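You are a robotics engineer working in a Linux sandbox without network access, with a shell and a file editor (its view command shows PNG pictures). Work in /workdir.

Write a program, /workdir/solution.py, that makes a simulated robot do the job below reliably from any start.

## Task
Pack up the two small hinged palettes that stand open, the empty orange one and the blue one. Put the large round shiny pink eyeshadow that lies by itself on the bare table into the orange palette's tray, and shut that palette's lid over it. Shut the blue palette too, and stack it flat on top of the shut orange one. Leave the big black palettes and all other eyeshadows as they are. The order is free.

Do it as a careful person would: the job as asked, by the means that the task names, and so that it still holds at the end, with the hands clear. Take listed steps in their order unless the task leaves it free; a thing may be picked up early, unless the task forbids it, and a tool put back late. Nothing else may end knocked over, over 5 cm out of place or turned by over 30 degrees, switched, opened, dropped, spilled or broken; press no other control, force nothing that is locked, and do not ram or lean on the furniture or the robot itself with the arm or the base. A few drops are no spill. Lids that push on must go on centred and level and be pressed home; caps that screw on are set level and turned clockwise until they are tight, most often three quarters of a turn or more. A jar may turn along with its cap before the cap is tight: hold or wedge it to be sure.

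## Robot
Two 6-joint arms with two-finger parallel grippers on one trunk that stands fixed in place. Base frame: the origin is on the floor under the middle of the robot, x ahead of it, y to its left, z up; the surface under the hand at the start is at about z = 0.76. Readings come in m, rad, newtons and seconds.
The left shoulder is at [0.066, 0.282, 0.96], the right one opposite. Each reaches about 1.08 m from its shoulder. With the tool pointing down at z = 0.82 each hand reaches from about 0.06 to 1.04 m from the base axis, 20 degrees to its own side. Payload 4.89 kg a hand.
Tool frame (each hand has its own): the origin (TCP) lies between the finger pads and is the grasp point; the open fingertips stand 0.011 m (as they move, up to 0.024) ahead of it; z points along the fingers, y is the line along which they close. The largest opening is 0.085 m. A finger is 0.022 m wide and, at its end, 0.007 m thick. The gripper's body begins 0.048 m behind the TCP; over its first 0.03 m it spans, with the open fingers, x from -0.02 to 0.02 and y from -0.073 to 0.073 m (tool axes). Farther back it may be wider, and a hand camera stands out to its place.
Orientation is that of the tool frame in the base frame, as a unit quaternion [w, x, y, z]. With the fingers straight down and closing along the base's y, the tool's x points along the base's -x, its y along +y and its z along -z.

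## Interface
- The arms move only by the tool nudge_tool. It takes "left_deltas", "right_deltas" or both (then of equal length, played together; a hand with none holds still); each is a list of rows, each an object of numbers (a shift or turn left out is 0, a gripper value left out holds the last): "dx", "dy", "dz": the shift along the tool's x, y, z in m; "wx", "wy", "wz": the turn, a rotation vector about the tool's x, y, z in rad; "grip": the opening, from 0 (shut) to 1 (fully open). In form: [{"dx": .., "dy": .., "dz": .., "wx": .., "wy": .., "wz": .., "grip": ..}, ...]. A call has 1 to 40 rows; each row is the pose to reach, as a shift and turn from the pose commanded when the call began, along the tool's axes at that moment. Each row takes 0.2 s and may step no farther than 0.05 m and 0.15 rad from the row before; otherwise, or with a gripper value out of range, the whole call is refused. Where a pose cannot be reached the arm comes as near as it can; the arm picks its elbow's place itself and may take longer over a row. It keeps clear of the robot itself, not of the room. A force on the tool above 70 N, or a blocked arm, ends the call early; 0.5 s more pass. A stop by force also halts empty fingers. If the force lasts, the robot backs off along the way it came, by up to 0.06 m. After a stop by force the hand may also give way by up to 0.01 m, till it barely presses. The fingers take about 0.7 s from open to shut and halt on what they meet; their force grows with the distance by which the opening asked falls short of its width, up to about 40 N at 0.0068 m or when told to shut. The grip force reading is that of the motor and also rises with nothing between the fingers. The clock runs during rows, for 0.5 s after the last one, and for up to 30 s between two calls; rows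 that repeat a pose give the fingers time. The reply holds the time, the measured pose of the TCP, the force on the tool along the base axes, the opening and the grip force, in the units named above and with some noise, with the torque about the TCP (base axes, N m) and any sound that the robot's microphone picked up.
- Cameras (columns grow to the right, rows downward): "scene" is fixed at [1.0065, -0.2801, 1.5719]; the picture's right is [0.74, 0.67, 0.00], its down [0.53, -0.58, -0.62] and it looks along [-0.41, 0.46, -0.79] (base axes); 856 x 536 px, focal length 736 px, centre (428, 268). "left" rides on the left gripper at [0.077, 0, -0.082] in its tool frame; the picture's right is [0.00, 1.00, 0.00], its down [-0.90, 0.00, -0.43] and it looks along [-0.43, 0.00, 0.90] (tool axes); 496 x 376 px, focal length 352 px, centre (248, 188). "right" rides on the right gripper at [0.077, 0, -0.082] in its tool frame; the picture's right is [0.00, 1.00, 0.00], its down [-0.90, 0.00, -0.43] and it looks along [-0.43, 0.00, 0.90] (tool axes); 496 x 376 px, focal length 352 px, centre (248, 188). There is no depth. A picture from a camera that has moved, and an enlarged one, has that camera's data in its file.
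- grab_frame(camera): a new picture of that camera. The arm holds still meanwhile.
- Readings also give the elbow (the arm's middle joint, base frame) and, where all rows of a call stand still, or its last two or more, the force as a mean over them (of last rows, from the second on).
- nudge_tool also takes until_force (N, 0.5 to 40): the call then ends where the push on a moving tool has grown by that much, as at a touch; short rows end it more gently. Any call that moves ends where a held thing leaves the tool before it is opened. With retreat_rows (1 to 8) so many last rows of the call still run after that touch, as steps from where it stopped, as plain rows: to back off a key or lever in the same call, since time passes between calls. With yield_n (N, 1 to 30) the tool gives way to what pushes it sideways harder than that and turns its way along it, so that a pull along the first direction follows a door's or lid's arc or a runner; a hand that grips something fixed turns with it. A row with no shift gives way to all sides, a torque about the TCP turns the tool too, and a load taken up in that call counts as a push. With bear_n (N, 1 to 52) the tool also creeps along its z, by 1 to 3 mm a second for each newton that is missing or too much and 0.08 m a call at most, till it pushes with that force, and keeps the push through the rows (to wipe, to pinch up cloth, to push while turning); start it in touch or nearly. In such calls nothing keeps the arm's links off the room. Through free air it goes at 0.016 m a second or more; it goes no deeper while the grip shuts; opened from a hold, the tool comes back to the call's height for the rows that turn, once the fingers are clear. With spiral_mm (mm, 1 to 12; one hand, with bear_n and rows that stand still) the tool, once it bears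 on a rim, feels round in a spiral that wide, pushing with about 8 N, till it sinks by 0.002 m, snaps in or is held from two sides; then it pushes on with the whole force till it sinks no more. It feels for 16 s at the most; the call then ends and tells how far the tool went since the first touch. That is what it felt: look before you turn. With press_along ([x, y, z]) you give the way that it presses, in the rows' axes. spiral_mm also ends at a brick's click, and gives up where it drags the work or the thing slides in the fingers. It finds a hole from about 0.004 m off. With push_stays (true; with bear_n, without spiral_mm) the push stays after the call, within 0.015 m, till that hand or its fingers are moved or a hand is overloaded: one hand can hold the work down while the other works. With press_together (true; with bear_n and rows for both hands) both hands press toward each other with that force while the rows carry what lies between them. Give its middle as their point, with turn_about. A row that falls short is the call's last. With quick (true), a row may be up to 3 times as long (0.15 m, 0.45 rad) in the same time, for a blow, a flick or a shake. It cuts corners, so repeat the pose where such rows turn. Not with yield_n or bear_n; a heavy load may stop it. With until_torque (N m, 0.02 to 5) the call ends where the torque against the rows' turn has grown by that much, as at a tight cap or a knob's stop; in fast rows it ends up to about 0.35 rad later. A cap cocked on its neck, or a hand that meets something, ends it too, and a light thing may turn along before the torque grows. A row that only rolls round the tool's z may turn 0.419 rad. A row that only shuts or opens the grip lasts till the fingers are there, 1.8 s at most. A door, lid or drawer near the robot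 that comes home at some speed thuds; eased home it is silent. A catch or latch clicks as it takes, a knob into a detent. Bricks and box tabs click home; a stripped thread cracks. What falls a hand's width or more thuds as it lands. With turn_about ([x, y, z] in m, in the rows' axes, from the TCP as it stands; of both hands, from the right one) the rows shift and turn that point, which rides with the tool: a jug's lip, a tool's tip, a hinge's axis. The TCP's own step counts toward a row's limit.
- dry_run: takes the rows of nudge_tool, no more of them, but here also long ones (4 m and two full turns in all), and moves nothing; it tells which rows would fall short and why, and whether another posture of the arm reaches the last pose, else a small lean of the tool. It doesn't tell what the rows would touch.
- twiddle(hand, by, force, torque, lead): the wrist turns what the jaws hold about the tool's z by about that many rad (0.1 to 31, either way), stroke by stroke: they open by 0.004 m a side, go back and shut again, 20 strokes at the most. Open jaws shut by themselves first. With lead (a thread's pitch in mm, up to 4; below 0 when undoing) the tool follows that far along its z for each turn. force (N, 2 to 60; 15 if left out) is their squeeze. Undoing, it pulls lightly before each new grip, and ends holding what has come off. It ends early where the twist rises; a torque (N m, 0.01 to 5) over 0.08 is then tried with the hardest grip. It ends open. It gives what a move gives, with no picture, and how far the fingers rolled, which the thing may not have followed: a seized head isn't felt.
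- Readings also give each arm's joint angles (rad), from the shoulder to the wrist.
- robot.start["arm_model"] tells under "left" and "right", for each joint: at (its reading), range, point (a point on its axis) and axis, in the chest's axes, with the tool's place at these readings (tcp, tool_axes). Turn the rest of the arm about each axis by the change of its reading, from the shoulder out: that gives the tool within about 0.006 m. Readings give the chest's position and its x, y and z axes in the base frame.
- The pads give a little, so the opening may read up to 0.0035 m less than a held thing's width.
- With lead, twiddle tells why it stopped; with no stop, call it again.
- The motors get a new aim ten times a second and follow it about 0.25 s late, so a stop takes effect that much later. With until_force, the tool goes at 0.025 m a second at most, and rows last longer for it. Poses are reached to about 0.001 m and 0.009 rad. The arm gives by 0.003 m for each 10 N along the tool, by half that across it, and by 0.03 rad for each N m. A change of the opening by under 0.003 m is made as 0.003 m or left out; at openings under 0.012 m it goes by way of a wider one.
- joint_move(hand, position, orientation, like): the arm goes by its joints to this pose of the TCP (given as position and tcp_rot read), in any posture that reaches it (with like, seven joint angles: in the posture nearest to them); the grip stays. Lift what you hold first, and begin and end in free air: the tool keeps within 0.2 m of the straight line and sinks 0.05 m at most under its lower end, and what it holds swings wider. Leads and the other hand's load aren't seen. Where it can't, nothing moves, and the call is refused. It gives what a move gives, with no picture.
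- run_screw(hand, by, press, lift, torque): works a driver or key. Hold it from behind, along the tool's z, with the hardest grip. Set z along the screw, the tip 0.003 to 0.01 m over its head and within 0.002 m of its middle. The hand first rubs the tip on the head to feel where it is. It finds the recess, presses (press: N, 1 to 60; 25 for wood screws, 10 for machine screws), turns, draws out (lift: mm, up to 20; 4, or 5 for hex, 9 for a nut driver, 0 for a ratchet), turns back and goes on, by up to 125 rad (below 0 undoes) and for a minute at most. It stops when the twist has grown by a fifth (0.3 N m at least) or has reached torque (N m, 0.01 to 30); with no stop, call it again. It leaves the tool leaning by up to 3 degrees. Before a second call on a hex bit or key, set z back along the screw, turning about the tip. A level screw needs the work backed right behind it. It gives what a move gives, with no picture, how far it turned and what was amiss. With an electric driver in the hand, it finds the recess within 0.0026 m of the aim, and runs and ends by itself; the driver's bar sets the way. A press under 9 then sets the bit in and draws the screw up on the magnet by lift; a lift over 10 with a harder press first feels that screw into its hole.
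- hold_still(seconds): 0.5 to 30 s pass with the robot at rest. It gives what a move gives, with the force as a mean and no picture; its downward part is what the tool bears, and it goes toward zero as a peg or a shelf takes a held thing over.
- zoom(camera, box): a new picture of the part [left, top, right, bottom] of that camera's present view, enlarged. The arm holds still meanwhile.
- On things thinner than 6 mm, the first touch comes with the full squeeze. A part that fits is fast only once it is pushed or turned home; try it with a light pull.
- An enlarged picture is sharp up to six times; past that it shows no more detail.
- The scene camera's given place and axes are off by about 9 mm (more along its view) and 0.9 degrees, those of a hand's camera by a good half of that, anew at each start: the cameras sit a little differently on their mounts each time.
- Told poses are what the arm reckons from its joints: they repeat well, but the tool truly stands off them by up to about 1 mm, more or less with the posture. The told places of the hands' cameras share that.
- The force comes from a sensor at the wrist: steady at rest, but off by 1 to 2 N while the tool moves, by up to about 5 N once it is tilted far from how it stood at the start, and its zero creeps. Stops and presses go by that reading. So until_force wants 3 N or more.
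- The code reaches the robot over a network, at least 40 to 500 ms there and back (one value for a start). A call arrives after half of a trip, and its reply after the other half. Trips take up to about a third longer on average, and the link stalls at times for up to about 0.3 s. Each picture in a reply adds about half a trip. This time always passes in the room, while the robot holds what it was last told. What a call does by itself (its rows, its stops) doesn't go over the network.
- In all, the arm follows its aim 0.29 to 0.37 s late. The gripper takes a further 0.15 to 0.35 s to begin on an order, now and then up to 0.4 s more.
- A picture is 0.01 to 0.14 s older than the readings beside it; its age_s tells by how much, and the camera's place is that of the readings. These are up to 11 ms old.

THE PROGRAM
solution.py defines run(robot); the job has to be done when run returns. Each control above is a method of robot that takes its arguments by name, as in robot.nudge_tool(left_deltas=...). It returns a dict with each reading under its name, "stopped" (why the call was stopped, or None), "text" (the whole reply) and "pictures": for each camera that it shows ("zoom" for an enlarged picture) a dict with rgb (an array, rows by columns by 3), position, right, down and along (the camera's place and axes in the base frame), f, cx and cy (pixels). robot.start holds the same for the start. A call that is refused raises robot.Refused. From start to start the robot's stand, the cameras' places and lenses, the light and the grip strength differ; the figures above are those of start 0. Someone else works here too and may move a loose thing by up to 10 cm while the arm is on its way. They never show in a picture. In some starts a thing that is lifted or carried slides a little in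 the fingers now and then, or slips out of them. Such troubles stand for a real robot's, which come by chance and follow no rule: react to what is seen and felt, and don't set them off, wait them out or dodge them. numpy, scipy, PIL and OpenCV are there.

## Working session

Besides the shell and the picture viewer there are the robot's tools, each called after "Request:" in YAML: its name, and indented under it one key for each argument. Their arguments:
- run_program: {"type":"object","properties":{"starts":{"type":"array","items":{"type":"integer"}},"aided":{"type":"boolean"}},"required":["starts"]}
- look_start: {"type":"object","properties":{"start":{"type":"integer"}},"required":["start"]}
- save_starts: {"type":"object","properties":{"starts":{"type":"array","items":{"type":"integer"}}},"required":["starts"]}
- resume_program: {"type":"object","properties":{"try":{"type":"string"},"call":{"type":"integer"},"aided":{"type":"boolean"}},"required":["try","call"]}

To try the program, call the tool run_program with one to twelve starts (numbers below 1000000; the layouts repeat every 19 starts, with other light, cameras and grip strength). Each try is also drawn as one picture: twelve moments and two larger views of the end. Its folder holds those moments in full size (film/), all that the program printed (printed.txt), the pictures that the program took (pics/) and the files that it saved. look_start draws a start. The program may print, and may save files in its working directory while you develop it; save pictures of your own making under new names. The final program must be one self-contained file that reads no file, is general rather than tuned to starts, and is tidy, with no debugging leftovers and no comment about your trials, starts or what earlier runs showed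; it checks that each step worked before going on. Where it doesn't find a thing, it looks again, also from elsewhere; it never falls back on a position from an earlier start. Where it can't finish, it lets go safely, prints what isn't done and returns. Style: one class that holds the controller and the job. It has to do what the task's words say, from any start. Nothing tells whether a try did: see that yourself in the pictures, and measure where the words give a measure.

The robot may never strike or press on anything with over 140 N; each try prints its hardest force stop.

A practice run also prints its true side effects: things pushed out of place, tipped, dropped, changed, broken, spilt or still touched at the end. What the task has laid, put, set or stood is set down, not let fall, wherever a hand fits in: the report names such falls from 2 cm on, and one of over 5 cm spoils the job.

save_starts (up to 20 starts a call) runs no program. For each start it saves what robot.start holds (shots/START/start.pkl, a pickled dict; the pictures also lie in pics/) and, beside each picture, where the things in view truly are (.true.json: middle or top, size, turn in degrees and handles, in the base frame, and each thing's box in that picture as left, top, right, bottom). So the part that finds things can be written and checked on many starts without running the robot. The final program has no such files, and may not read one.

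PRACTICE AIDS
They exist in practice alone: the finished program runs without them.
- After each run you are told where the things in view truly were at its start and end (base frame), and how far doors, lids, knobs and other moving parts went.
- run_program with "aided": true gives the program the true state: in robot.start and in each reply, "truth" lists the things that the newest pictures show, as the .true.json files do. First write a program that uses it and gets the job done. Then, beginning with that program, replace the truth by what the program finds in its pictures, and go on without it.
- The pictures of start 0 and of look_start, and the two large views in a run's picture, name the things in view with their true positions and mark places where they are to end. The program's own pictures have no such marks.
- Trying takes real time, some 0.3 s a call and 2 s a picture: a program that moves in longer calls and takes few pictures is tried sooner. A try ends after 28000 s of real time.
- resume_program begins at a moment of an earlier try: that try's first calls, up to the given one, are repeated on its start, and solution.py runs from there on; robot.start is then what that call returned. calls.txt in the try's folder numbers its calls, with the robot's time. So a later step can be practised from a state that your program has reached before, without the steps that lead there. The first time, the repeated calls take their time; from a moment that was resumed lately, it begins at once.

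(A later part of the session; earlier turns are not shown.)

```bash
cd /workdir; cmp main.py solution.py && echo same; wc -l main.py; sed -n 1,330p main.py
```

```text
same
812 main.py
"""Pack up two hinged eyeshadow palettes with the left arm.

The loose pink pan goes into the orange palette's tray, both lids are pushed
shut, and the blue palette is stacked on the orange one. Things are found by
fitting their outlines to the coloured edges in a picture.

A thing's own frame has x from its front toward its hinge and z up from its foot.
Its pose is [x, y, level, yaw, roll, pitch]; level is its foot's height over the table.
"""
from types import SimpleNamespace

import cv2
import numpy as np
from scipy.optimize import least_squares
from scipy.spatial.transform import Rotation

UP = np.array([0.0, 0.0, 1.0])
TABLE = 0.76
WORKSPACE = np.array([[0.30, -0.38], [1.08, 0.55]])
SURVEY_SPOTS = [(0.62, 0.05, 1.12), (0.55, -0.15, 1.12), (0.74, 0.22, 1.12), (0.45, 0.20, 1.12)]
PARKING_SPOT = (0.38, -0.52, 1.15)
ATTEMPTS = 6

# The hand: how far the fingertips stand ahead of the TCP, and other measures in m.
TIP_SHUT, TIP_PINCH, TIP_OPEN = 0.024, 0.023, 0.014
FINGER_HALF_WIDTH = 0.011
FULL_OPENING = 0.085
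CAMERA_AHEAD = 0.077
SAFE_HEIGHT = 0.17
WRIST_SWING = np.radians(160)

# RGB weights that make a thing brighter than its surroundings.
WARM = np.array([1.0, 0.0, -0.75], np.float32)
COOL = np.array([-0.45, -0.6, 1.0], np.float32)

TRAY_HALF, TRAY_FLOOR = 0.046, 0.004

# half: half sizes; holes: (x, y, half x, half y); symmetry: turn that leaves the outline alike.
PAN = SimpleNamespace(
    name="pink eyeshadow", tint=WARM, half=(0.013, 0.013), top=0.0035,
    holes=[], symmetry=0.0, lid=None)
ORANGE_OPEN = SimpleNamespace(
    name="orange palette", tint=WARM, half=(0.054, 0.054), top=0.011,
    holes=[(0.0, 0.0, TRAY_HALF, TRAY_HALF)], symmetry=np.pi / 2,
    lid=SimpleNamespace(hinge=(0.065, 0.013), length=0.108, thickness=0.003))
ORANGE_SHUT = SimpleNamespace(
    name="orange palette", tint=WARM, half=(0.055, 0.0545), top=0.014,
    holes=[], symmetry=np.pi / 2, lid=None)
BLUE_OPEN = SimpleNamespace(
    name="blue palette", tint=COOL, half=(0.040, 0.075), top=0.010,
    holes=[(x, y, 0.0168, 0.0163) for x in (-0.0185, 0.0185) for y in (-0.054, -0.018, 0.018, 0.054)],
    symmetry=np.pi, lid=SimpleNamespace(hinge=(0.0425, 0.010), length=0.080, thickness=0.005))
BLUE_SHUT = SimpleNamespace(
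    name="blue palette", tint=COOL, half=(0.040, 0.075), top=0.015,
    holes=[], symmetry=np.pi, lid=None)


def wrap(angle, period=2 * np.pi):
    """The equivalent of an angle that lies nearest to zero."""
    return (angle + period / 2) % period - period / 2


def heading(yaw):
    return np.array([np.cos(yaw), np.sin(yaw), 0.0])


def turn(rotation_vector):
    return Rotation.from_rotvec(rotation_vector).as_matrix()


def axes_of(pose):
    return turn(pose[3] * UP) @ turn([pose[4], pose[5], 0.0])


def to_base(pose, points):
    return np.asarray(points) @ axes_of(pose).T + pose[:3] + TABLE * UP


def to_thing(pose, points):
    return (np.asarray(points) - pose[:3] - TABLE * UP) @ axes_of(pose)


def project(view, points):
    local = (points - view.eye) @ view.axes
    return local[..., :2] / np.maximum(local[..., 2:], 1e-3) * view.f + view.centre


def sample(image, pixels):
    pixels = np.atleast_2d(pixels).astype(np.float32)
    grid = pixels if pixels.ndim == 3 else pixels[None]
    values = cv2.remap(image, grid, None, cv2.INTER_CUBIC, borderMode=cv2.BORDER_REPLICATE)
    return values if pixels.ndim == 3 else values[0]


def remounted(view, error):
    """The view with its camera shifted and turned by a mounting error."""
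    return SimpleNamespace(**{**vars(view), "eye": view.eye + view.axes @ error[:3],
                              "axes": view.axes @ turn(error[3:])})


class PalettePacker:
    def __init__(self, robot):
        self.robot = robot
        self.reading = robot.start
        self.arm = self.measure_arm(robot.start)
        self.table = TABLE
        self.mount_error = np.zeros(6)
        self.known = {}

    # ------------------------------------------------------------------ the job

    def run(self):
        steps = [("find the orange palette", self.get_ready),
                 ("put the pink eyeshadow into the tray", self.fill_tray),
                 ("shut the orange palette", lambda: self.shut(ORANGE_OPEN, ORANGE_SHUT)),
                 ("shut the blue palette", lambda: self.shut(BLUE_OPEN, BLUE_SHUT)),
                 ("stack the blue palette on the orange one", self.stack)]
        try:
            while steps:
                steps[0][1]()
                steps.pop(0)
            print("Done: both palettes are shut and stacked, with the eyeshadow inside.")
        except (RuntimeError, ValueError, self.robot.Refused) as trouble:
            print(f"Not done: {'; '.join(name for name, _ in steps)} ({trouble}).")
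        self.withdraw()

    def get_ready(self):
        self.park_right_arm()
        for _ in range(ATTEMPTS):
            if self.calibrate_camera(self.find(ORANGE_OPEN).pose):
                return
        raise RuntimeError("the views of the tray do not agree")

    def fill_tray(self):
        misses, brushed = 0, False
        for _ in range(2 * ATTEMPTS):
            seen = self.find_open(ORANGE_OPEN)
            tray, patch = seen.pose, self.pan_patch(seen)
            reach = np.abs(patch).max(1)
            share_inside = np.sum(reach < TRAY_HALF) * 1e-6 / (np.pi * PAN.half[0] ** 2)
            at_wall = np.any((reach > TRAY_HALF - 0.005) & (reach < ORANGE_OPEN.half[0] + 0.005))
            brushed = at_wall and (not brushed or 0.1 < share_inside < 0.85)
            if brushed:
                self.brush_off_rim(tray, patch)
            elif share_inside >= 0.85:
                return
            else:
                pan = self.find(PAN).pose
                x, y, _ = np.abs(to_thing(tray, to_base(pan, np.zeros(3))))
                along_wall = np.pi / 2 if x < y < ORANGE_OPEN.half[0] + 0.035 else np.pi
                if self.pinch_pan(pan, tray[3] + along_wall + (0.0, 0.0, 0.6, -0.6)[misses % 4]):
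                    self.lay_pan(tray)
                else:
                    misses += 1
            self.rise()
        raise RuntimeError("the eyeshadow does not lie in the tray")

    def pinch_pan(self, pan, yaw):
        """Take the pan by its rim, with the fingertips right down on the table."""
        self.set_opening(0.038)
        pan = self.home_in(PAN, pan, lambda pose: yaw, TIP_PINCH + 0.035)
        if pan is None:
            return False
        self.move(self.over(pan, TIP_PINCH + 0.008), yaw, step=0.01)
        if self.track(PAN, pan, within=0.004) is None:
            return False
        if not self.lower(0.014) or self.height() > TIP_PINCH + 0.0025:
            return False
        self.table = self.position()[2] - TIP_PINCH
        self.set_opening(0.021)
        if not self.holds(PAN):
            self.set_opening(0.038)
        return self.holds(PAN)

    def lay_pan(self, tray):
        """Carry the pan low over the rim and set it down just in front of the tray's middle."""
        spot = self.over(to_base(tray, [-0.010, 0.0, 0.0]), TIP_PINCH + ORANGE_OPEN.top + 0.007)
        self.carry(PAN, spot, tray[3] + np.pi)
        self.set_down(PAN)

    def brush_off_rim(self, tray, patch):
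        """Brush a pan that may rest on the tray's rim to the side on which most of it lies."""
        print("The eyeshadow may rest on the rim; brushing it off.")
        rim = (TRAY_HALF + ORANGE_OPEN.half[0]) / 2
        crossing, way = np.append(patch.mean(0), 0.0), np.zeros(3)
        axis = np.abs(crossing).argmax()
        way[axis] = np.sign(crossing[axis]) * (1 if abs(crossing[axis]) > rim else -1)
        crossing[axis] = np.sign(crossing[axis]) * rim
        start, end = to_base(tray, [crossing - 0.032 * way, crossing + 0.002 * way])
        self.brush(start, end - start, ORANGE_OPEN.top, tray[3] + np.pi)

    def shut(self, opened, closed):
        """Push the lid over, press it home, and check by eye and by its felt height."""
        felt_shut = False
        for _ in range(ATTEMPTS):
            seen = self.find_open(opened, closed)
            if seen.shape is closed and felt_shut:
                return
            self.set_opening(0.0)
            if seen.shape is opened:
                self.push_lid(seen)
            else:
                self.travel(self.over(seen.pose, TIP_SHUT + closed.top + 0.02), seen.pose[3] + np.pi)
            felt_shut = self.lower(0.045, force=6) and abs(self.height() - TIP_SHUT - closed.top) < 0.003
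            self.rise()
        raise RuntimeError(f"the lid of the {opened.name} does not lie shut")

    def push_lid(self, seen):
        """Come down behind the lid and lead it along its arc with the shut fingertips."""
        lid, yaw = seen.shape.lid, self.wrist_yaw(seen.pose, seen.pose[3] + np.pi)

        def behind(angle, radius):
            point = self.lid_point(lid, angle, radius, 0.0, lid.thickness / 2)
            return to_base(seen.pose, point + [FINGER_HALF_WIDTH, 0.0, TIP_SHUT]) + (self.table - TABLE) * UP

        radius = 0.78 * lid.length
        start = behind(max(seen.lid_angle, np.pi / 2), lid.length) + 0.014 * heading(seen.pose[3])
        start[2] = behind(seen.lid_angle, radius)[2]
        self.travel(start + 0.035 * UP, yaw)
        if self.move(start, yaw, step=0.005, until_force=4):
            return
        self.move(behind(seen.lid_angle, radius), yaw, step=0.006)
        angles = np.arange(seen.lid_angle, np.radians(15), -np.radians(4))
        self.follow([(behind(a, radius), yaw, self.lean_for(behind(a, radius))) for a in angles])

    def stack(self):
        for _ in range(2 * ATTEMPTS):
            seen = self.find_open(BLUE_SHUT, BLUE_OPEN)
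            if seen.shape is BLUE_OPEN:
                self.shut(BLUE_OPEN, BLUE_SHUT)
                continue
            blue, orange = seen.pose, self.find_under(seen)
            offset = to_thing(orange, to_base(blue, np.zeros(3)))[:2]
            raised = blue[2] > 0.4 * ORANGE_SHUT.top and self.crowds(blue, orange)
            on_top = raised and np.abs(offset).max() < ORANGE_SHUT.half[0] - 0.006
            if on_top and np.linalg.norm(offset) < 0.008:
                return
            if raised and not on_top:
                print("The blue palette leans on the orange one; pushing it off.")
                way, half = self.way_apart(blue, orange)
                start = to_base(blue, np.zeros(3)) - (half + FINGER_HALF_WIDTH + 0.012) * way
                self.brush(start, 0.065 * way, ORANGE_SHUT.top + 0.001, self.across(blue))
            elif not raised and self.crowds(blue, orange):
                print("The blue palette lies against the orange one; drawing it clear.")
                self.draw(blue, self.way_apart(blue, orange)[0])
            elif not raised and self.lean_for(self.over(blue, 0.06)).any():
                print("The blue palette lies too far out to grip; drawing it nearer.")
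                self.draw(blue, heading(np.arctan2(*(orange - blue)[1::-1])))
            elif self.grip_palette(blue, ORANGE_SHUT.top if on_top else 0.0):
                self.lay_palette(orange)
            self.rise()
        raise RuntimeError("the blue palette does not lie flat on the orange one")

    @staticmethod
    def way_apart(blue, orange):
        """The blue palette's own axis that leads soonest off the orange one, and its half size along it."""
        offset = to_thing(blue, to_base(orange, np.zeros(3)))[:2]
        axis = np.argmin(BLUE_SHUT.half - np.abs(offset))
        return -np.sign(offset[axis]) * heading(blue[3] + axis * np.pi / 2), BLUE_SHUT.half[axis]

    @staticmethod
    def crowds(blue, orange):
        """Whether the blue palette, with room for the fingers, reaches over the orange one."""
        x, y = np.meshgrid(np.linspace(-1, 1, 9), np.linspace(-1, 1, 9))
        area = np.stack([x * (BLUE_SHUT.half[0] + 0.018), y * BLUE_SHUT.half[1], 0 * x], -1)
        inside = np.abs(to_thing(orange, to_base(blue, area))[..., :2]) < ORANGE_SHUT.half[0] + 0.002
        return inside.all(-1).any()

    def draw(self, blue, way):
        """Draw the blue palette over the table with the fingertips pressed on its lid."""
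        yaw = self.across(blue)
        self.set_opening(0.0)
        self.travel(self.over(to_base(blue, np.zeros(3)) + 0.015 * way, TIP_SHUT + 0.04), yaw)
        if self.lower(0.03):
            self.move(self.position() + 0.055 * way, yaw, step=0.004, bear_n=6)

    def grip_palette(self, blue, level):
        """Straddle the blue palette's width, which leaves the open jaws little play."""
        self.set_opening(FULL_OPENING)
        blue = np.array([*blue[:2], level, blue[3], 0.0, 0.0])
        blue = self.home_in(BLUE_SHUT, blue, self.across, level + TIP_OPEN + BLUE_SHUT.top + 0.036)
        if blue is None:
            return False
        grip_height = level + TIP_OPEN + 0.004
        for _ in range(3):
            free_moment = np.array(self.reading["left_moment"])
            self.lower(self.height() - grip_height)
            if self.height() < grip_height + 0.003:
                self.set_opening(0.073)
                if not self.holds(BLUE_SHUT):
                    self.set_opening(FULL_OPENING)
                return self.holds(BLUE_SHUT)
            print("A finger met the blue palette's lid; shifting toward that finger.")
            toward_finger = np.cross(UP, np.array(self.reading["left_moment"]) - free_moment)
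            closing = self.tool_axes()[:, 1]
            self.move(self.position() + 0.005 * UP, self.attitude()[0])
            self.move(self.position() + 0.002 * np.sign(toward_finger @ closing) * closing, self.attitude()[0])
        return False

    def lay_palette(self, orange):
        """Carry the blue palette just above the orange one and set it down, centred and square."""
        yaw = self.attitude()[0]
        spot = self.over(orange, TIP_OPEN + 0.004 + ORANGE_SHUT.top + 0.010)
        self.carry(BLUE_SHUT, spot, yaw + wrap(orange[3] - yaw, np.pi / 2))
        self.set_down(BLUE_SHUT)

    def withdraw(self):
        """Set down whatever is still held, and lift the hand clear."""
        try:
            for shape in filter(self.holds, (PAN, BLUE_SHUT)):
                self.set_down(shape)
            self.rise(SAFE_HEIGHT + 0.05)
        except self.robot.Refused as trouble:
            print(f"The hand could not be lifted clear ({trouble}).")

    # ------------------------------------------------------------------ looking for things

    def find(self, *shapes):
        """Get a close view of a thing in any of its shapes, looking elsewhere if need be."""
        for lead in self.leads(shapes):
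            yaw = self.view_yaw(shapes[0], lead)
            for swing in (0.0, 1.0):
                seen = self.detect(self.look_at(lead, yaw + swing), shapes, lead)
                if seen and np.linalg.norm((seen.pose - lead)[:2]) > 0.03:
                    seen = self.detect(self.look_at(seen.pose, yaw + swing), shapes, seen.pose)
                if seen:
                    self.known[seen.shape.name] = seen.pose
                    return seen
        raise RuntimeError(f"the {shapes[0].name} is nowhere to be seen")
```

```bash
cd /workdir; sed -n 330,830p main.py
```

```text
    def leads(self, shapes):
        """Places worth a close look: the last known one, then what wider views suggest."""
        last = self.known.get(shapes[0].name)
        if last is not None:
            yield last
        for spot in 2 * [None, *SURVEY_SPOTS]:
            if spot is not None:
                self.set_opening(FULL_OPENING)
                self.travel(np.array(spot), np.pi)
            seen = self.detect(self.picture("scene" if spot is None else "left"), shapes, last, need=0.45)
            if seen:
                yield seen.pose

    def find_open(self, *shapes):
        """Find a palette and, if it stands open, its hinge's side and its lid's angle."""
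        seen = self.find(*shapes)
        if seen.shape.lid:
            views = [seen.view]
            self.place_lid(seen, views)
            facing = seen.pose[3] + np.pi
            for yaw in (facing, facing - 1.0):
                if seen.lid_score < 0.5 or abs(wrap(self.attitude()[0] - seen.pose[3] - np.pi)) > 1.1:
                    views.append(self.look_at(seen.pose, yaw))
                    self.place_lid(seen, views)
            self.known[seen.shape.name] = seen.pose
        return seen

    def find_under(self, blue):
        """The pose of the shut orange palette, which the blue one may partly cover."""
        last = self.known[ORANGE_SHUT.name]
        if np.linalg.norm((blue.pose - last)[:2]) < 0.16:
            for yaw in (blue.pose[3] + np.pi / 2, blue.pose[3]):
                view = self.look_at(last, self.wrist_yaw(last, yaw, np.pi))
                seen = self.detect(view, [ORANGE_SHUT], last, cover=blue)
                if seen:
                    self.known[ORANGE_SHUT.name] = seen.pose
                    return seen.pose
        return self.find(ORANGE_SHUT).pose

    def home_in(self, shape, pose, yaw_for, height):
        """Hover over a thing until it is seen lying still right under the hand; None if it is not."""
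        self.travel(self.over(pose, height), yaw_for(pose))
        for tolerance in (0.0008, 0.0008, 0.0012, 0.002):
            self.move(self.over(pose, height), yaw_for(pose))
            last, pose = pose, self.track(shape, pose, within=0.008)
            if pose is None:
                break
            if max(np.linalg.norm(pose[:2] - other[:2]) for other in (last, self.position())) < tolerance:
                return pose
        print(f"The {shape.name} is not where it was; looking again.")
        return None

    def track(self, shape, pose, within):
        """The thing's pose in a new picture, if it is still near the given one."""
        seen = self.fit(self.picture("left"), shape, pose)
        if seen is None or seen.support < 0.6:
            return None
        found = self.settled(seen, pose[2])
        return found if np.linalg.norm((found - pose)[:2]) < within else None

    def view_yaw(self, shape, pose):
        """Face an open palette's lid, and look at the shut blue palette along its length."""
        if shape is BLUE_SHUT:
            return self.across(pose)
        if shape is PAN:
            return self.attitude()[0]
        return pose[3] + np.pi if shape.name in self.known else self.wrist_yaw(pose, pose[3], shape.symmetry)

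    def look_at(self, pose, yaw, height=SAFE_HEIGHT + 0.01, aside=0.0):
        yaw = self.wrist_yaw(pose, yaw)
        back = 0.33 * (height + 0.07) - CAMERA_AHEAD
        self.set_opening(FULL_OPENING)
        self.travel(self.over(pose, height) + back * heading(yaw) + aside * heading(yaw + np.pi / 2), yaw)
        return self.picture("left")

    def picture(self, camera):
        shot = self.robot.grab_frame(camera=camera)["pictures"][camera]
        view = self.view_of(shot)
        return remounted(view, self.mount_error) if camera == "left" else view

    @staticmethod
    def view_of(shot):
        return SimpleNamespace(
            rgb=cv2.GaussianBlur(np.asarray(shot["rgb"], np.float32), (0, 0), 0.8),
            eye=np.array(shot["position"], float),
            axes=np.column_stack([shot["right"], shot["down"], shot["along"]]),
            f=shot["f"], centre=np.array([shot["cx"], shot["cy"]]) - 0.5)

    def calibrate_camera(self, tray):
        """Find the hand camera's mounting error from views of the tray from three sides."""
        self.mount_error = np.zeros(6)
        middle = self.wrist_middle(tray)
        sightings = []
        for swing, height, aside in ((-1.7, 0.18, 0.06), (0.0, 0.32, 0.0), (1.7, 0.18, -0.06), (0.9, 0.17, 0.03)):
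            seen = self.detect(self.look_at(tray, middle + swing, height, aside), [ORANGE_OPEN], tray)
            sightings += [seen] if seen else []
        if len(sightings) < 3:
            return False
        error, pose, misfit = self.solve_mount(sightings)
        if misfit > 1.6:
            return False
        self.mount_error = error
        seen = SimpleNamespace(shape=ORANGE_OPEN, pose=pose)
        self.place_lid(seen, [remounted(s.view, error) for s in sightings])
        self.known[ORANGE_OPEN.name] = seen.pose
        return True

    # ------------------------------------------------------------------ reading pictures

    @staticmethod
    def solve_mount(sightings):
        """The mounting error and tray pose that suit all views, and the worst view's misfit in pixels."""
        first = sightings[0].pose

        def misfits(x):
            for seen in sightings:
                yaw = x[8] + np.round((seen.fitted[3] - first[3]) / (np.pi / 2)) * np.pi / 2
                pose = np.array([x[6], x[7], 0.0, yaw, 0.0, 0.0])
                pixels = project(remounted(seen.view, x[:6]), to_base(pose, seen.edges.points))
                yield ((pixels - seen.edges.pixels) * seen.edges.normals).sum(1)

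        spread = np.array([0.005] * 3 + [0.01] * 3)
        x = least_squares(lambda x: np.concatenate([*misfits(x), x[:6] / spread]),
                          [0.0] * 6 + [first[0], first[1], first[3]],
                          loss="soft_l1", f_scale=0.4, x_scale=0.01).x
        worst = max(np.median(np.abs(m)) for m in misfits(x))
        return x[:6], np.array([x[6], x[7], 0.0, x[8], 0.0, 0.0]), worst

    def detect(self, view, shapes, near=None, need=0.6, cover=None):
        """The best sighting of the first of the shapes that shows in a view, or None."""
        def merit(seen):
            distance = 0.0 if near is None else np.linalg.norm((seen.fitted - near)[:2])
            return seen.support * seen.edges.visible - 2 * distance

        for shape in shapes:
            levels = (0.0, ORANGE_SHUT.top) if shape is BLUE_SHUT else (0.0,)
            guesses = [pose for level in levels for pose in self.guesses(view, shape, level, near)]
            fits = [self.fit(view, shape, guess, cover, may_tilt=shape is BLUE_SHUT)
                    for guess in guesses + ([] if near is None else [near])]
            fits = [seen for seen in fits if seen and seen.support > need and self.looks_right(seen, cover)]
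            if fits:
                best = max(fits, key=merit)
                best.pose = self.settled(best, np.clip(best.fitted[2], 0.0, levels[-1]))
                if near is not None and shape.symmetry:
                    best.pose[3] = near[3] + wrap(best.pose[3] - near[3], shape.symmetry)
                return best
        return None

    def guesses(self, view, shape, level, near):
        """Likely poses: where the outline matches the edges of the picture, seen as from above."""
        cell = 0.0015
        low, high = WORKSPACE if near is None else (near[:2] - 0.19, near[:2] + 0.19)
        x, y = np.meshgrid(np.arange(low[0], high[0], cell), np.arange(low[1], high[1], cell))
        pixels = project(view, np.stack([x, y, np.full_like(x, TABLE + level + shape.top)], -1))
        image = view.rgb @ shape.tint
        image = cv2.GaussianBlur(image, (0, 0), 0.5 * cell * view.f / (view.eye[2] - TABLE))
        plan = cv2.GaussianBlur(sample(image, pixels), (0, 0), 1.0)
        slopes = np.array([cv2.Sobel(plan, cv2.CV_32F, *d) / 8 for d in ((1, 0), (0, 1))])
        slopes *= self.in_picture(view, pixels) / (np.hypot(*slopes) + 5)
        points, inward = self.outline(shape)
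        size = int(np.hypot(*shape.half) / cell) + 2
        score, yaws = np.zeros_like(plan), np.zeros_like(plan)
        for yaw in np.arange(0, shape.symmetry or 0.01, np.radians(4)):
            columns, rows = np.round(points @ turn(yaw * UP).T / cell).astype(int).T[:2] + size
            match = 0
            for slope, weights in zip(slopes, (inward @ turn(yaw * UP).T).T):
                kernel = np.zeros((2 * size + 1,) * 2, np.float32)
                np.add.at(kernel, (rows, columns), weights / len(points))
                match = match + cv2.filter2D(slope, -1, kernel, borderType=cv2.BORDER_CONSTANT)
            yaws[match > score] = yaw
            score = np.maximum(score, match)
        peaks = np.argwhere((score == cv2.dilate(score, np.ones((13, 13)))) & (score > 0.12))
        peaks = sorted(map(tuple, peaks), key=lambda at: -score[at])[:12 if shape is PAN else 3]
        return [np.array([x[at], y[at], level, yaws[at], 0.0, 0.0]) for at in peaks]

    @staticmethod
    def outline(shape, eye=None, with_holes=True):
        """Points on a shape's edges, each with the way into the coloured face.

        Where a side shows to the eye, the silhouette runs along its foot and not its top."""
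        if shape is PAN:
            inward = -np.array([heading(a) for a in np.linspace(0, 2 * np.pi, 40, endpoint=False)])
            return -shape.half[0] * inward + shape.top * UP, inward
        points, inward = [], []
        for (x, y, *half), sign in [((0.0, 0.0, *shape.half), -1)] + [(hole, 1) for hole in shape.holes if with_holes]:
            for axis, side in ((0, -1), (0, 1), (1, -1), (1, 1)):
                out, along = side * np.eye(3)[axis], np.eye(3)[1 - axis]
                shows = sign < 0 and eye is not None and eye @ out > half[axis]
                middle = np.array([x, y, 0.0 if shows else shape.top]) + half[axis] * out
                span = half[1 - axis] - 0.004
                steps = np.linspace(-span, span, int(span / (0.0015 if sign < 0 or len(shape.holes) == 1 else 0.003)))
                points += [middle + step * along for step in steps]
                inward += [sign * out] * len(steps)
        return np.array(points), np.array(inward)

    @staticmethod
    def in_picture(view, pixels):
        return ((pixels > 3) & (pixels < np.array(view.rgb.shape[1::-1]) - 4)).all(-1)

    def in_sight(self, view, pixels, cover):
        """Which pixels lie in the picture and are not hidden by the covering thing."""
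        free = self.in_picture(view, pixels)
        if cover:
            (x, y), top = np.add(cover.shape.half, 0.003), cover.shape.top
            corners = [(i, j, k) for i in (-x, x) for j in (-y, y) for k in (0.0, top)]
            hull = cv2.convexHull(project(view, to_base(cover.fitted, corners)).astype(np.float32))
            free &= [cv2.pointPolygonTest(hull, tuple(map(float, p)), False) < 0 for p in pixels]
        return free

    def edges(self, view, image, shape, pose, reach, cover):
        """For each visible point of the outline, the strongest edge within reach (m) across it."""
        points, inward = self.outline(shape, to_thing(pose, view.eye))
        pixels = project(view, to_base(pose, points))
        free = self.in_sight(view, pixels, cover)
        if free.mean() < (0.3 if cover else 0.45):
            return None
        points, inward, pixels = points[free], inward[free], pixels[free]
        along = project(view, to_base(pose, points + 0.001 * np.cross(UP, inward))) - pixels
        across = project(view, to_base(pose, points + 0.001 * inward)) - pixels
        scale = np.linalg.norm(along, axis=1).mean() / 0.001
        along /= np.linalg.norm(along, axis=1, keepdims=True)
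        normals = across - along * (across * along).sum(1, keepdims=True)
        normals /= np.linalg.norm(normals, axis=1, keepdims=True)
        count = int(4 * max(reach * scale, 2.5))
        steps = np.arange(-count - 4, count + 5) / 4
        lines = pixels[:, None] + steps[:, None] * normals[:, None]
        profile = sum(sample(image, lines + k * along[:, None]) for k in (-1, 0, 1)) / 3
        rise = profile[:, 8:] - profile[:, :-8]
        best = (rise * (1 - 0.4 * (4 * steps[4:-4] / count) ** 2)).argmax(1)
        shifts, strength = steps[4:-4][best], rise[np.arange(len(best)), best]
        sharp, slack = strength > 6, max(1.0, 0.0007 * scale) * (1.0 if shape is PAN else 1.75)
        return SimpleNamespace(
            points=points[sharp], normals=normals[sharp], pixels=(pixels + shifts[:, None] * normals)[sharp],
            visible=free.mean(), support=np.mean(sharp & (np.abs(shifts) <= slack)))

    def fit(self, view, shape, guess, cover=None, may_tilt=False):
        """Draw a guessed pose onto the edges; support is the share of the outline that has one."""
        image = view.rgb @ shape.tint
        spread = np.array([1.0, 1.0, 0.02, 1.0, 0.08, 0.08] if may_tilt else [1.0, 1.0, 0.005, 1.0, 0.001, 0.001])
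        pose = guess
        for reach in (0.005, 0.003, 0.002, 0.002, None):
            edges = self.edges(view, image, shape, pose, reach or 0.003, cover)
            if edges is None or len(edges.points) < 12:
                return None
            if reach:
                def misfit(pose):
                    gaps = project(view, to_base(pose, edges.points)) - edges.pixels
                    return np.concatenate([(gaps * edges.normals).sum(1), (pose - guess) / spread])
                pose = least_squares(misfit, pose, loss="soft_l1", f_scale=0.5, x_scale=0.01, max_nfev=12).x
        return SimpleNamespace(shape=shape, view=view, fitted=pose, edges=edges, support=edges.support)

    @staticmethod
    def settled(seen, level):
        """A fitted pose, slid along the line of sight until it lies flat at a given level."""
        ray = to_base(seen.fitted, seen.shape.top * UP) - seen.view.eye
        centre = seen.view.eye + ray * (TABLE + level + seen.shape.top - seen.view.eye[2]) / ray[2]
        return np.array([centre[0], centre[1], level, seen.fitted[3], 0.0, 0.0])

    def looks_right(self, seen, cover):
        """Check what the outline cannot tell: only a shut palette is of one colour, the pan is pink and alone."""
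        shape, view = seen.shape, seen.view
        if abs(seen.fitted[2]) > 0.1 * (view.eye[2] - TABLE):
            return False

        def colours(points):
            pixels = project(view, to_base(seen.fitted, points))
            return sample(view.rgb, pixels)[self.in_sight(view, pixels, cover)]

        points, inward = self.outline(shape, with_holes=False)
        around = np.vstack([points - k * inward for k in (0.004, 0.009, 0.015)])
        face = colours(np.vstack([points * [k, k, 1] for k in (0.2, 0.4, 0.6, 0.8, 0.92 if cover else 0.7)]))
        border, ground = colours(points + 0.002 * inward), colours(around)
        if min(len(face), len(border), len(ground)) == 0:
            return False
        colour = np.median(face if shape is PAN else border, axis=0)
        step = (colour - np.median(ground, axis=0)) @ shape.tint
        if shape is not PAN:
            hollow = np.mean(face @ shape.tint < colour @ shape.tint / 2) > 0.33
            return hollow if shape.holes else step > 15 and not hollow
        red, green, blue = colour
        pink = 0.55 * red < green < 0.85 * red and 0.42 * red < blue < 0.78 * red
        whole = seen.support > 0.8 and step > 35 and np.mean((colour - face) @ WARM < step / 2) > 0.9
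        at_tray = ORANGE_OPEN.name in self.known and \
            np.abs(to_thing(self.known[ORANGE_OPEN.name], to_base(seen.fitted, np.zeros(3)))).max() < 0.09
        neighbours = np.mean(ground[:, :2].max(1) - ground[:, 2] > (red - blue) / 2)
        return pink and whole and neighbours < (0.3 if at_tray else 0.08)

    @staticmethod
    def pan_patch(tray):
        """The square millimetres, in the tray's frame, where the pan shows inside it or by its walls."""
        shape, view = tray.shape, tray.view
        x, y = np.meshgrid(np.arange(-0.075, 0.040, 0.001), np.arange(-0.075, 0.075, 0.001))
        tops, eye = np.stack([x, y, np.full_like(x, shape.top)], -1), to_thing(tray.pose, view.eye)
        feet = eye + (tops - eye) * eye[2] / (eye[2] - shape.top)
        reach = np.abs([tops, feet])[..., :2].max(-1)
        wall = (reach.min(0) < shape.half[0] + 0.002) & (reach.max(0) > TRAY_HALF - 0.002)
        warmth = sample(view.rgb @ WARM, project(view, to_base(tray.pose, tops)))
        warm = warmth > 0.55 * np.median(warmth[reach[0] < TRAY_HALF]) + 0.45 * np.median(warmth[wall])
        return tops[cv2.morphologyEx(np.uint8(warm & ~wall), cv2.MORPH_OPEN, np.ones((5, 5))) > 0, :2]

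    @staticmethod
    def lid_point(lid, angle, radius, side, back):
        """A point of the lid in the palette's frame: out from the hinge, along it, and off its back."""
        cos, sin = np.cos(angle), np.sin(angle)
        return np.stack(np.broadcast_arrays(lid.hinge[0] - radius * cos + back * sin, side,
                                            lid.hinge[1] + radius * sin + back * cos), -1)

    def place_lid(self, seen, views):
        """Turn a sighting so that its x points to the hinge, and give it its lid's angle."""
        shape, lid = seen.shape, seen.shape.lid
        across, up = np.linspace(-0.9, 0.9, 20) * shape.half[1], np.linspace(0.35, 0.95, 10) * lid.length
        images = [view.rgb @ shape.tint for view in views]

        def border(angle, margin):
            width = shape.half[1] + margin
            return np.vstack([self.lid_point(lid, angle, lid.length + margin, across, 0.0),
                              self.lid_point(lid, angle, up, width, 0.0), self.lid_point(lid, angle, up, -width, 0.0)])

        options = []
        for yaw in seen.pose[3] + np.arange(0, 2 * np.pi - 0.01, shape.symmetry):
            pose = np.array([*seen.pose[:3], yaw, 0.0, 0.0])
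            for angle in np.radians(np.arange(45, 151, 1.5)):
                contrasts = []
                for view, image in zip(views, images):
                    inner, outer = (project(view, to_base(pose, border(angle, m))) for m in (-0.002, 0.006))
                    contrasts.append(np.tanh((sample(image, inner) - sample(image, outer)) / 30)
                                     * self.in_picture(view, outer))
                options.append((np.mean(contrasts), angle, pose))
        seen.lid_score, seen.lid_angle, seen.pose = max(options, key=lambda option: option[0])

    # ------------------------------------------------------------------ moving

    @staticmethod
    def measure_arm(start):
        """The left arm's measures that bound its reach."""
        model = start["arm_model"]["left"]
        point, axis = np.array(model["point"]), np.array(model["axis"][1])

        def in_plane(link):
            return np.linalg.norm(link - (link @ axis) * axis)

        return SimpleNamespace(
            base=point[0] + start["chest position"], offset=abs((model["tcp"] - point[0]) @ axis),
            span=in_plane(point[3] - point[1]) + in_plane(point[4] - point[3]),
            wrist=abs(np.cross(axis, model["tool_axes"][2]) @ (model["tcp"] - point[4])),
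            hand=abs((model["tcp"] - point[4]) @ model["tool_axes"][2]))

    def position(self):
        return np.array(self.reading["left_position"])

    def tool_axes(self, hand="left"):
        return Rotation.from_quat(np.roll(self.reading[f"{hand}_tcp_rot"], -1)).as_matrix()

    def height(self):
        return self.position()[2] - self.table

    def over(self, place, height):
        return np.array([place[0], place[1], self.table + height])

    def attitude(self):
        """The hand's yaw (toward its camera) and its lean from straight down (a rotation vector)."""
        axes = self.tool_axes()
        lean = np.cross(-UP, axes[:, 2])
        lean *= np.arccos(np.clip(-axes[2, 2], -1, 1)) / max(np.linalg.norm(lean), 1e-9)
        x, y, _ = turn(-lean) @ axes[:, 0]
        middle = self.wrist_middle(self.position())
        return middle + wrap(np.arctan2(y, x) - middle), lean

    def wrist_middle(self, place):
        """The yaw at which the wrist is in the middle of its range, with the hand over a place."""
        x, y = place[:2] - self.arm.base[:2]
        return np.pi + np.arctan2(y, x) + np.arcsin(min(self.arm.offset / np.hypot(x, y), 1.0))

    def wrist_yaw(self, place, yaw, period=2 * np.pi):
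        """The equivalent of a yaw that suits the wrist best over a place."""
        middle = self.wrist_middle(place)
        return middle + np.clip(wrap(yaw - middle, period), -WRIST_SWING, WRIST_SWING)

    def across(self, pose):
        """The yaw at which the jaws close across a palette, from its front to its hinge."""
        return self.wrist_yaw(pose, pose[3] + np.pi / 2, np.pi)

    def lean_for(self, goal):
        """The least outward lean with which the arm reaches a point."""
        arm = self.arm
        out = np.sqrt(max(np.sum((goal - arm.base)[:2] ** 2) - arm.offset ** 2, 0.0))
        for lean in np.arange(0.0, 0.6, 0.02):
            cos, sin = np.cos(lean), np.sin(lean)
            wrist = (out - arm.hand * sin - arm.wrist * cos, goal[2] - arm.base[2] + arm.hand * cos - arm.wrist * sin)
            if np.hypot(*wrist) < arm.span - 0.012:
                break
        return lean * heading(self.wrist_middle(goal) + np.pi / 2)

    def follow(self, poses, **options):
        """Lead the left hand through poses (point, yaw, lean); tells whether it was stopped."""
        start, axes = self.position(), self.tool_axes()
        rows = []
        for point, yaw, lean in poses + ([] if options else poses[-1:]):
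            goal = turn(lean) @ np.column_stack([heading(yaw), -heading(yaw + np.pi / 2), -UP])
            change = [*((point - start) @ axes), *Rotation.from_matrix(axes.T @ goal).as_rotvec()]
            rows.append(dict(zip(("dx", "dy", "dz", "wx", "wy", "wz"), map(float, change))))
        self.reading = self.robot.nudge_tool(left_deltas=rows, **options)
        return bool(self.reading["stopped"])

    def move(self, goal, yaw, step=0.035, **options):
        """Move in a straight line; tells whether the hand was stopped."""
        start, (start_yaw, start_lean) = self.position(), self.attitude()
        shift, swing, tip = goal - start, self.wrist_yaw(goal, yaw) - start_yaw, self.lean_for(goal) - start_lean
        rows = max(np.linalg.norm(shift) / step, (abs(swing) + np.linalg.norm(tip)) / 0.12)
        shares = np.linspace(0, 1, int(rows) + 2)[1:]
        for first in range(0, len(shares), 39):
            poses = [(start + s * shift, start_yaw + s * swing, start_lean + s * tip) for s in shares[first:first + 39]]
            if self.follow(poses, **options):
                return True
        return False

    def travel(self, goal, yaw):
        """Go to a point with the empty hand, passing above everything on the table."""
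        safe = self.table + SAFE_HEIGHT
        swing = self.wrist_yaw(goal, yaw) - self.attitude()[0]
        if np.linalg.norm(goal - self.position()) < 0.002 and abs(swing) < 0.02:
            return
        self.rise()
        failed = self.move(np.array([goal[0], goal[1], max(goal[2], safe)]), yaw)
        if goal[2] < safe and not failed:
            failed = np.linalg.norm((goal - self.position())[:2]) > 0.01 or self.move(goal, yaw, step=0.02)
        if failed:
            raise RuntimeError(f"the hand did not get to its place: {self.reading['stopped'] or 'out of reach'}")

    def rise(self, height=SAFE_HEIGHT):
        if self.height() < height - 0.005:
            self.move(self.over(self.position(), height), self.attitude()[0], step=0.025)

    def lower(self, depth, force=4):
        """Go straight down until the hand meets something; tells whether it did."""
        return self.move(self.position() - depth * UP, self.attitude()[0], step=0.002, until_force=force)

    def brush(self, start, stroke, level, yaw):
        """Push something aside with the shut fingertips, skimming over a surface at a level."""
        self.set_opening(0.0)
        self.travel(self.over(start, TIP_SHUT + level + 0.031), yaw)
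        if self.lower(0.030):
            self.move(self.position() + 0.003 * UP, yaw)
        self.move(self.position() + stroke, yaw, step=0.003, until_force=5)
        self.rise()

    def carry(self, shape, goal, yaw):
        """Lift a held thing to the goal's height and take it there slowly, for as long as it is held."""
        lifted = np.append(self.position()[:2], goal[2])
        for point, point_yaw, step in ((lifted, self.attitude()[0], 0.005), (goal, yaw, 0.015)):
            if self.move(point, point_yaw, step=step) or not self.holds(shape):
                print(f"The {shape.name} did not come all the way; looking again.")
                return

    def set_down(self, shape):
        """Lower the thing, if it is still held, until it rests; let go and draw the fingers off it."""
        if self.holds(shape):
            self.lower(self.height() - TIP_OPEN)
        self.known[shape.name][:2] = self.position()[:2]
        self.set_opening(min(2 * shape.half[0] + 0.010, FULL_OPENING))
        self.move(self.position() + 0.025 * UP, self.attitude()[0], step=0.008)

    def set_opening(self, opening):
        if abs(self.reading["left_grip_width"] - opening) > 0.002:
            self.reading = self.robot.nudge_tool(left_deltas=[{"grip": opening / FULL_OPENING}])

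    def holds(self, shape):
        fits = abs(self.reading["left_grip_width"] - 2 * shape.half[0]) < 0.003
        return fits and self.reading["left_gripper_force"] > 5

    def park_right_arm(self):
        """Take the idle arm up and back, out of the way of the other and of the cameras."""
        shift = (np.array(PARKING_SPOT) - self.reading["right_position"]) @ self.tool_axes("right")
        shares = np.linspace(0, 1, int(np.linalg.norm(shift) / 0.035) + 2)[1:]
        rows = [dict(zip(("dx", "dy", "dz"), map(float, share * shift))) for share in shares]
        self.reading = self.robot.nudge_tool(right_deltas=rows)
        if self.reading["stopped"]:
            raise RuntimeError(f"the right arm was held up: {self.reading['stopped']}")


def run(robot):
    PalettePacker(robot).run()
```

```bash
cd /workdir; ls runs | tail -20; ls runs/014_start108 runs/014_start108/film; ls runs/014_start108/pics | head -80; cat runs/014_start108/printed.txt
```

```text
010_start21
010_start22
010_start23
011_start0
011_start1
011_start2
011_start3
011_start4
012_start1
012_start2
013_start1
013_start2
014_start101
014_start102
014_start103
014_start104
014_start105
014_start106
014_start107
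014_start108
runs/014_start108:
calls.txt
film
film.png
pics
printed.txt
solution.py

runs/014_start108/film:
00_0s.png
01_14s.png
02_24s.png
03_39s.png
04_58s.png
05_77s.png
06_90s.png
07_108s.png
08_133s.png
09_161s.png
10_182s.png
11_205s.png
000_left.json
000_left.png
000_right.json
000_right.png
000_scene.json
000_scene.png
002_scene.json
002_scene.png
005_left.json
005_left.png
007_left.json
007_left.png
010_left.json
010_left.png
013_left.json
013_left.png
016_left.json
016_left.png
019_left.json
019_left.png
020_scene.json
020_scene.png
022_left.json
022_left.png
029_left.json
029_left.png
031_left.json
031_left.png
046_left.json
046_left.png
048_left.json
048_left.png
063_left.json
063_left.png
064_scene.json
064_scene.png
067_left.json
067_left.png
081_left.json
081_left.png
084_left.json
084_left.png
086_left.json
086_left.png
091_left.json
091_left.png
095_left.json
095_left.png
097_left.json
097_left.png
099_left.json
099_left.png
104_left.json
104_left.png
115_left.json
115_left.png
118_left.json
118_left.png
The blue palette is not where it was; looking again.
The blue palette did not come all the way; looking again.
Done: both palettes are shut and stacked, with the eyeshadow inside.
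```

View /workdir/runs/014_start108/film.png

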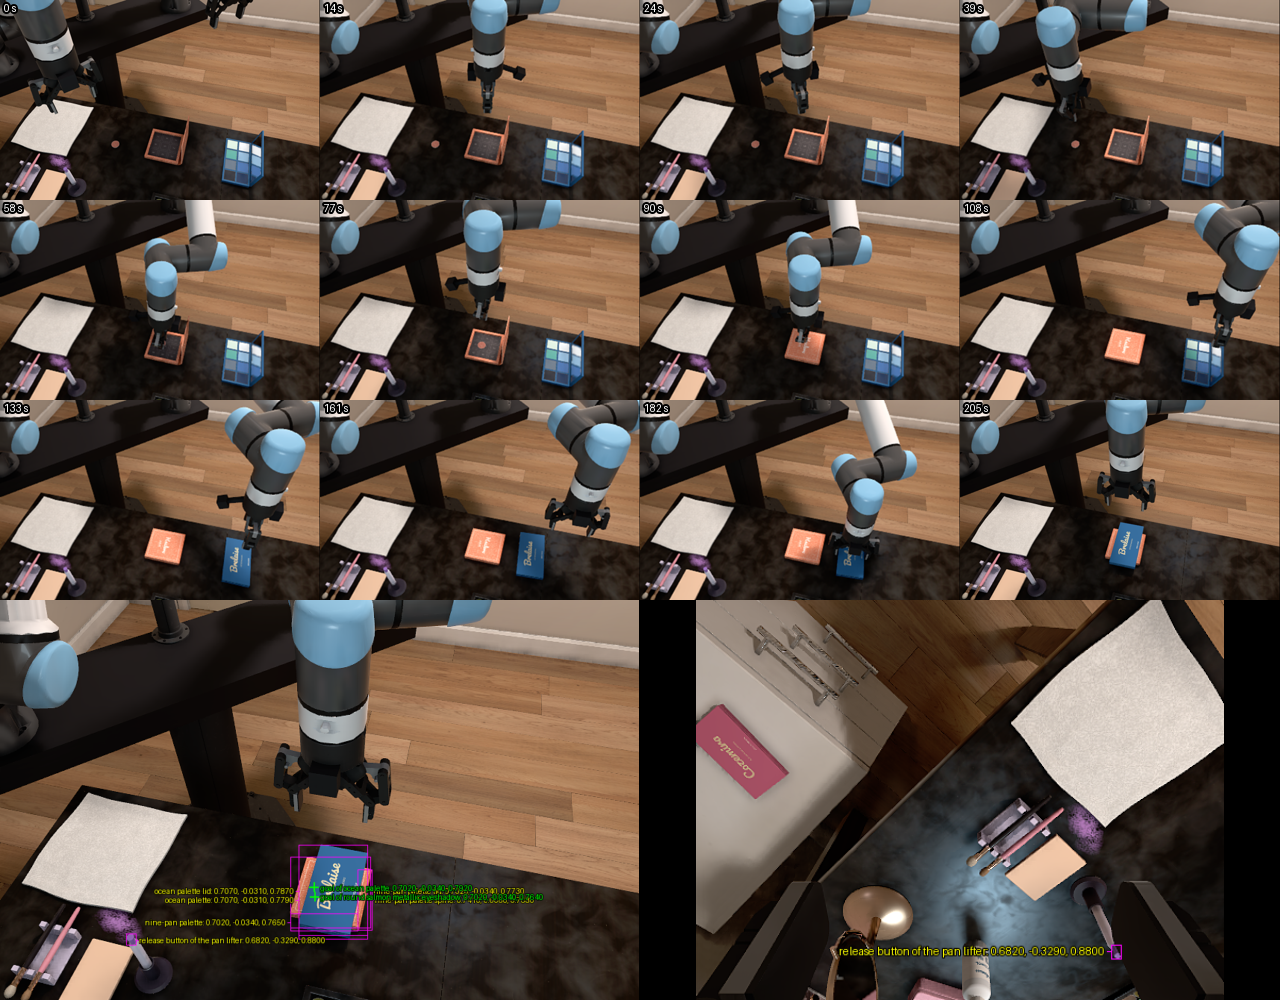

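```bash
cd /workdir; sed -n 80,125p runs/014_start108/calls.txt | cut -c1-260; cat tmp/mont.py
```

```text
80 175.8 s nudge_tool
81 176.2 s grab_frame
82 182.3 s nudge_tool
83 184.8 s nudge_tool
84 187.1 s nudge_tool
85 192.1 s nudge_tool
86 193.7 s nudge_tool
87 195.8 s nudge_tool
88 198.0 s nudge_tool
89 199.5 s nudge_tool
90 199.9 s grab_frame
91 202.6 s nudge_tool
92 203.0 s grab_frame
93 205.2 s nudge_tool
import sys
from PIL import Image
out=sys.argv[1]; cols=int(sys.argv[2]); fs=sys.argv[3:]
ims=[Image.open(f).convert('RGB') for f in fs]
w=max(i.width for i in ims); h=max(i.height for i in ims)
W=Image.new('RGB',(w*cols,h*((len(ims)+cols-1)//cols)))
for j,i in enumerate(ims): W.paste(i,(w*(j%cols),h*(j//cols)))
W.save(out)
```

```bash
cd /workdir; P=runs/014_start108/pics; python3 tmp/mont.py tmp/m108.png 3 $P/091_left.png $P/095_left.png $P/097_left.png $P/104_left.png $P/115_left.png $P/118_left.png; for f in 104 115 118; do cat $P/${f}_left.json | tr -d '\n ' | cut -c1-300; echo; done; sed -n 60,95p runs/014_start108/calls.txt
```

```text
{"position":[0.7452,0.1224,0.906],"right":[0.6563,0.7544,-0.0026],"down":[0.6812,-0.5911,0.432],"along":[0.3244,-0.2854,-0.9019],"f":352.5,"cx":248.0,"cy":188.0,"age_s":0.048}

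{"position":[0.6408,0.0199,1.0209],"right":[0.6591,0.752,-0.0009],"down":[0.6795,-0.5951,0.4292],"along":[0.3222,-0.2835,-0.9033],"f":352.5,"cx":248.0,"cy":188.0,"age_s":0.041}

{"position":[0.6431,0.0222,1.0211],"right":[0.6913,0.7227,-0.0008],"down":[0.6529,-0.624,0.4294],"along":[0.3098,-0.2973,-0.9031],"f":352.5,"cx":248.0,"cy":188.0,"age_s":0.045}

60 132.9 s nudge_tool
61 134.5 s nudge_tool
62 134.9 s grab_frame
63 141.2 s nudge_tool
64 141.6 s grab_frame
65 147.3 s nudge_tool
66 147.8 s grab_frame
67 152.4 s nudge_tool
68 154.8 s nudge_tool
69 156.3 s nudge_tool
70 156.7 s grab_frame
71 159.2 s nudge_tool
72 160.8 s nudge_tool
73 161.2 s grab_frame
74 164.5 s nudge_tool
75 164.9 s grab_frame
76 168.6 s nudge_tool
77 169.0 s grab_frame
78 171.8 s nudge_tool
79 174.3 s nudge_tool
80 175.8 s nudge_tool
81 176.2 s grab_frame
82 182.3 s nudge_tool
83 184.8 s nudge_tool
84 187.1 s nudge_tool
85 192.1 s nudge_tool
86 193.7 s nudge_tool
87 195.8 s nudge_tool
88 198.0 s nudge_tool
89 199.5 s nudge_tool
90 199.9 s grab_frame
91 202.6 s nudge_tool
92 203.0 s grab_frame
93 205.2 s nudge_tool
```

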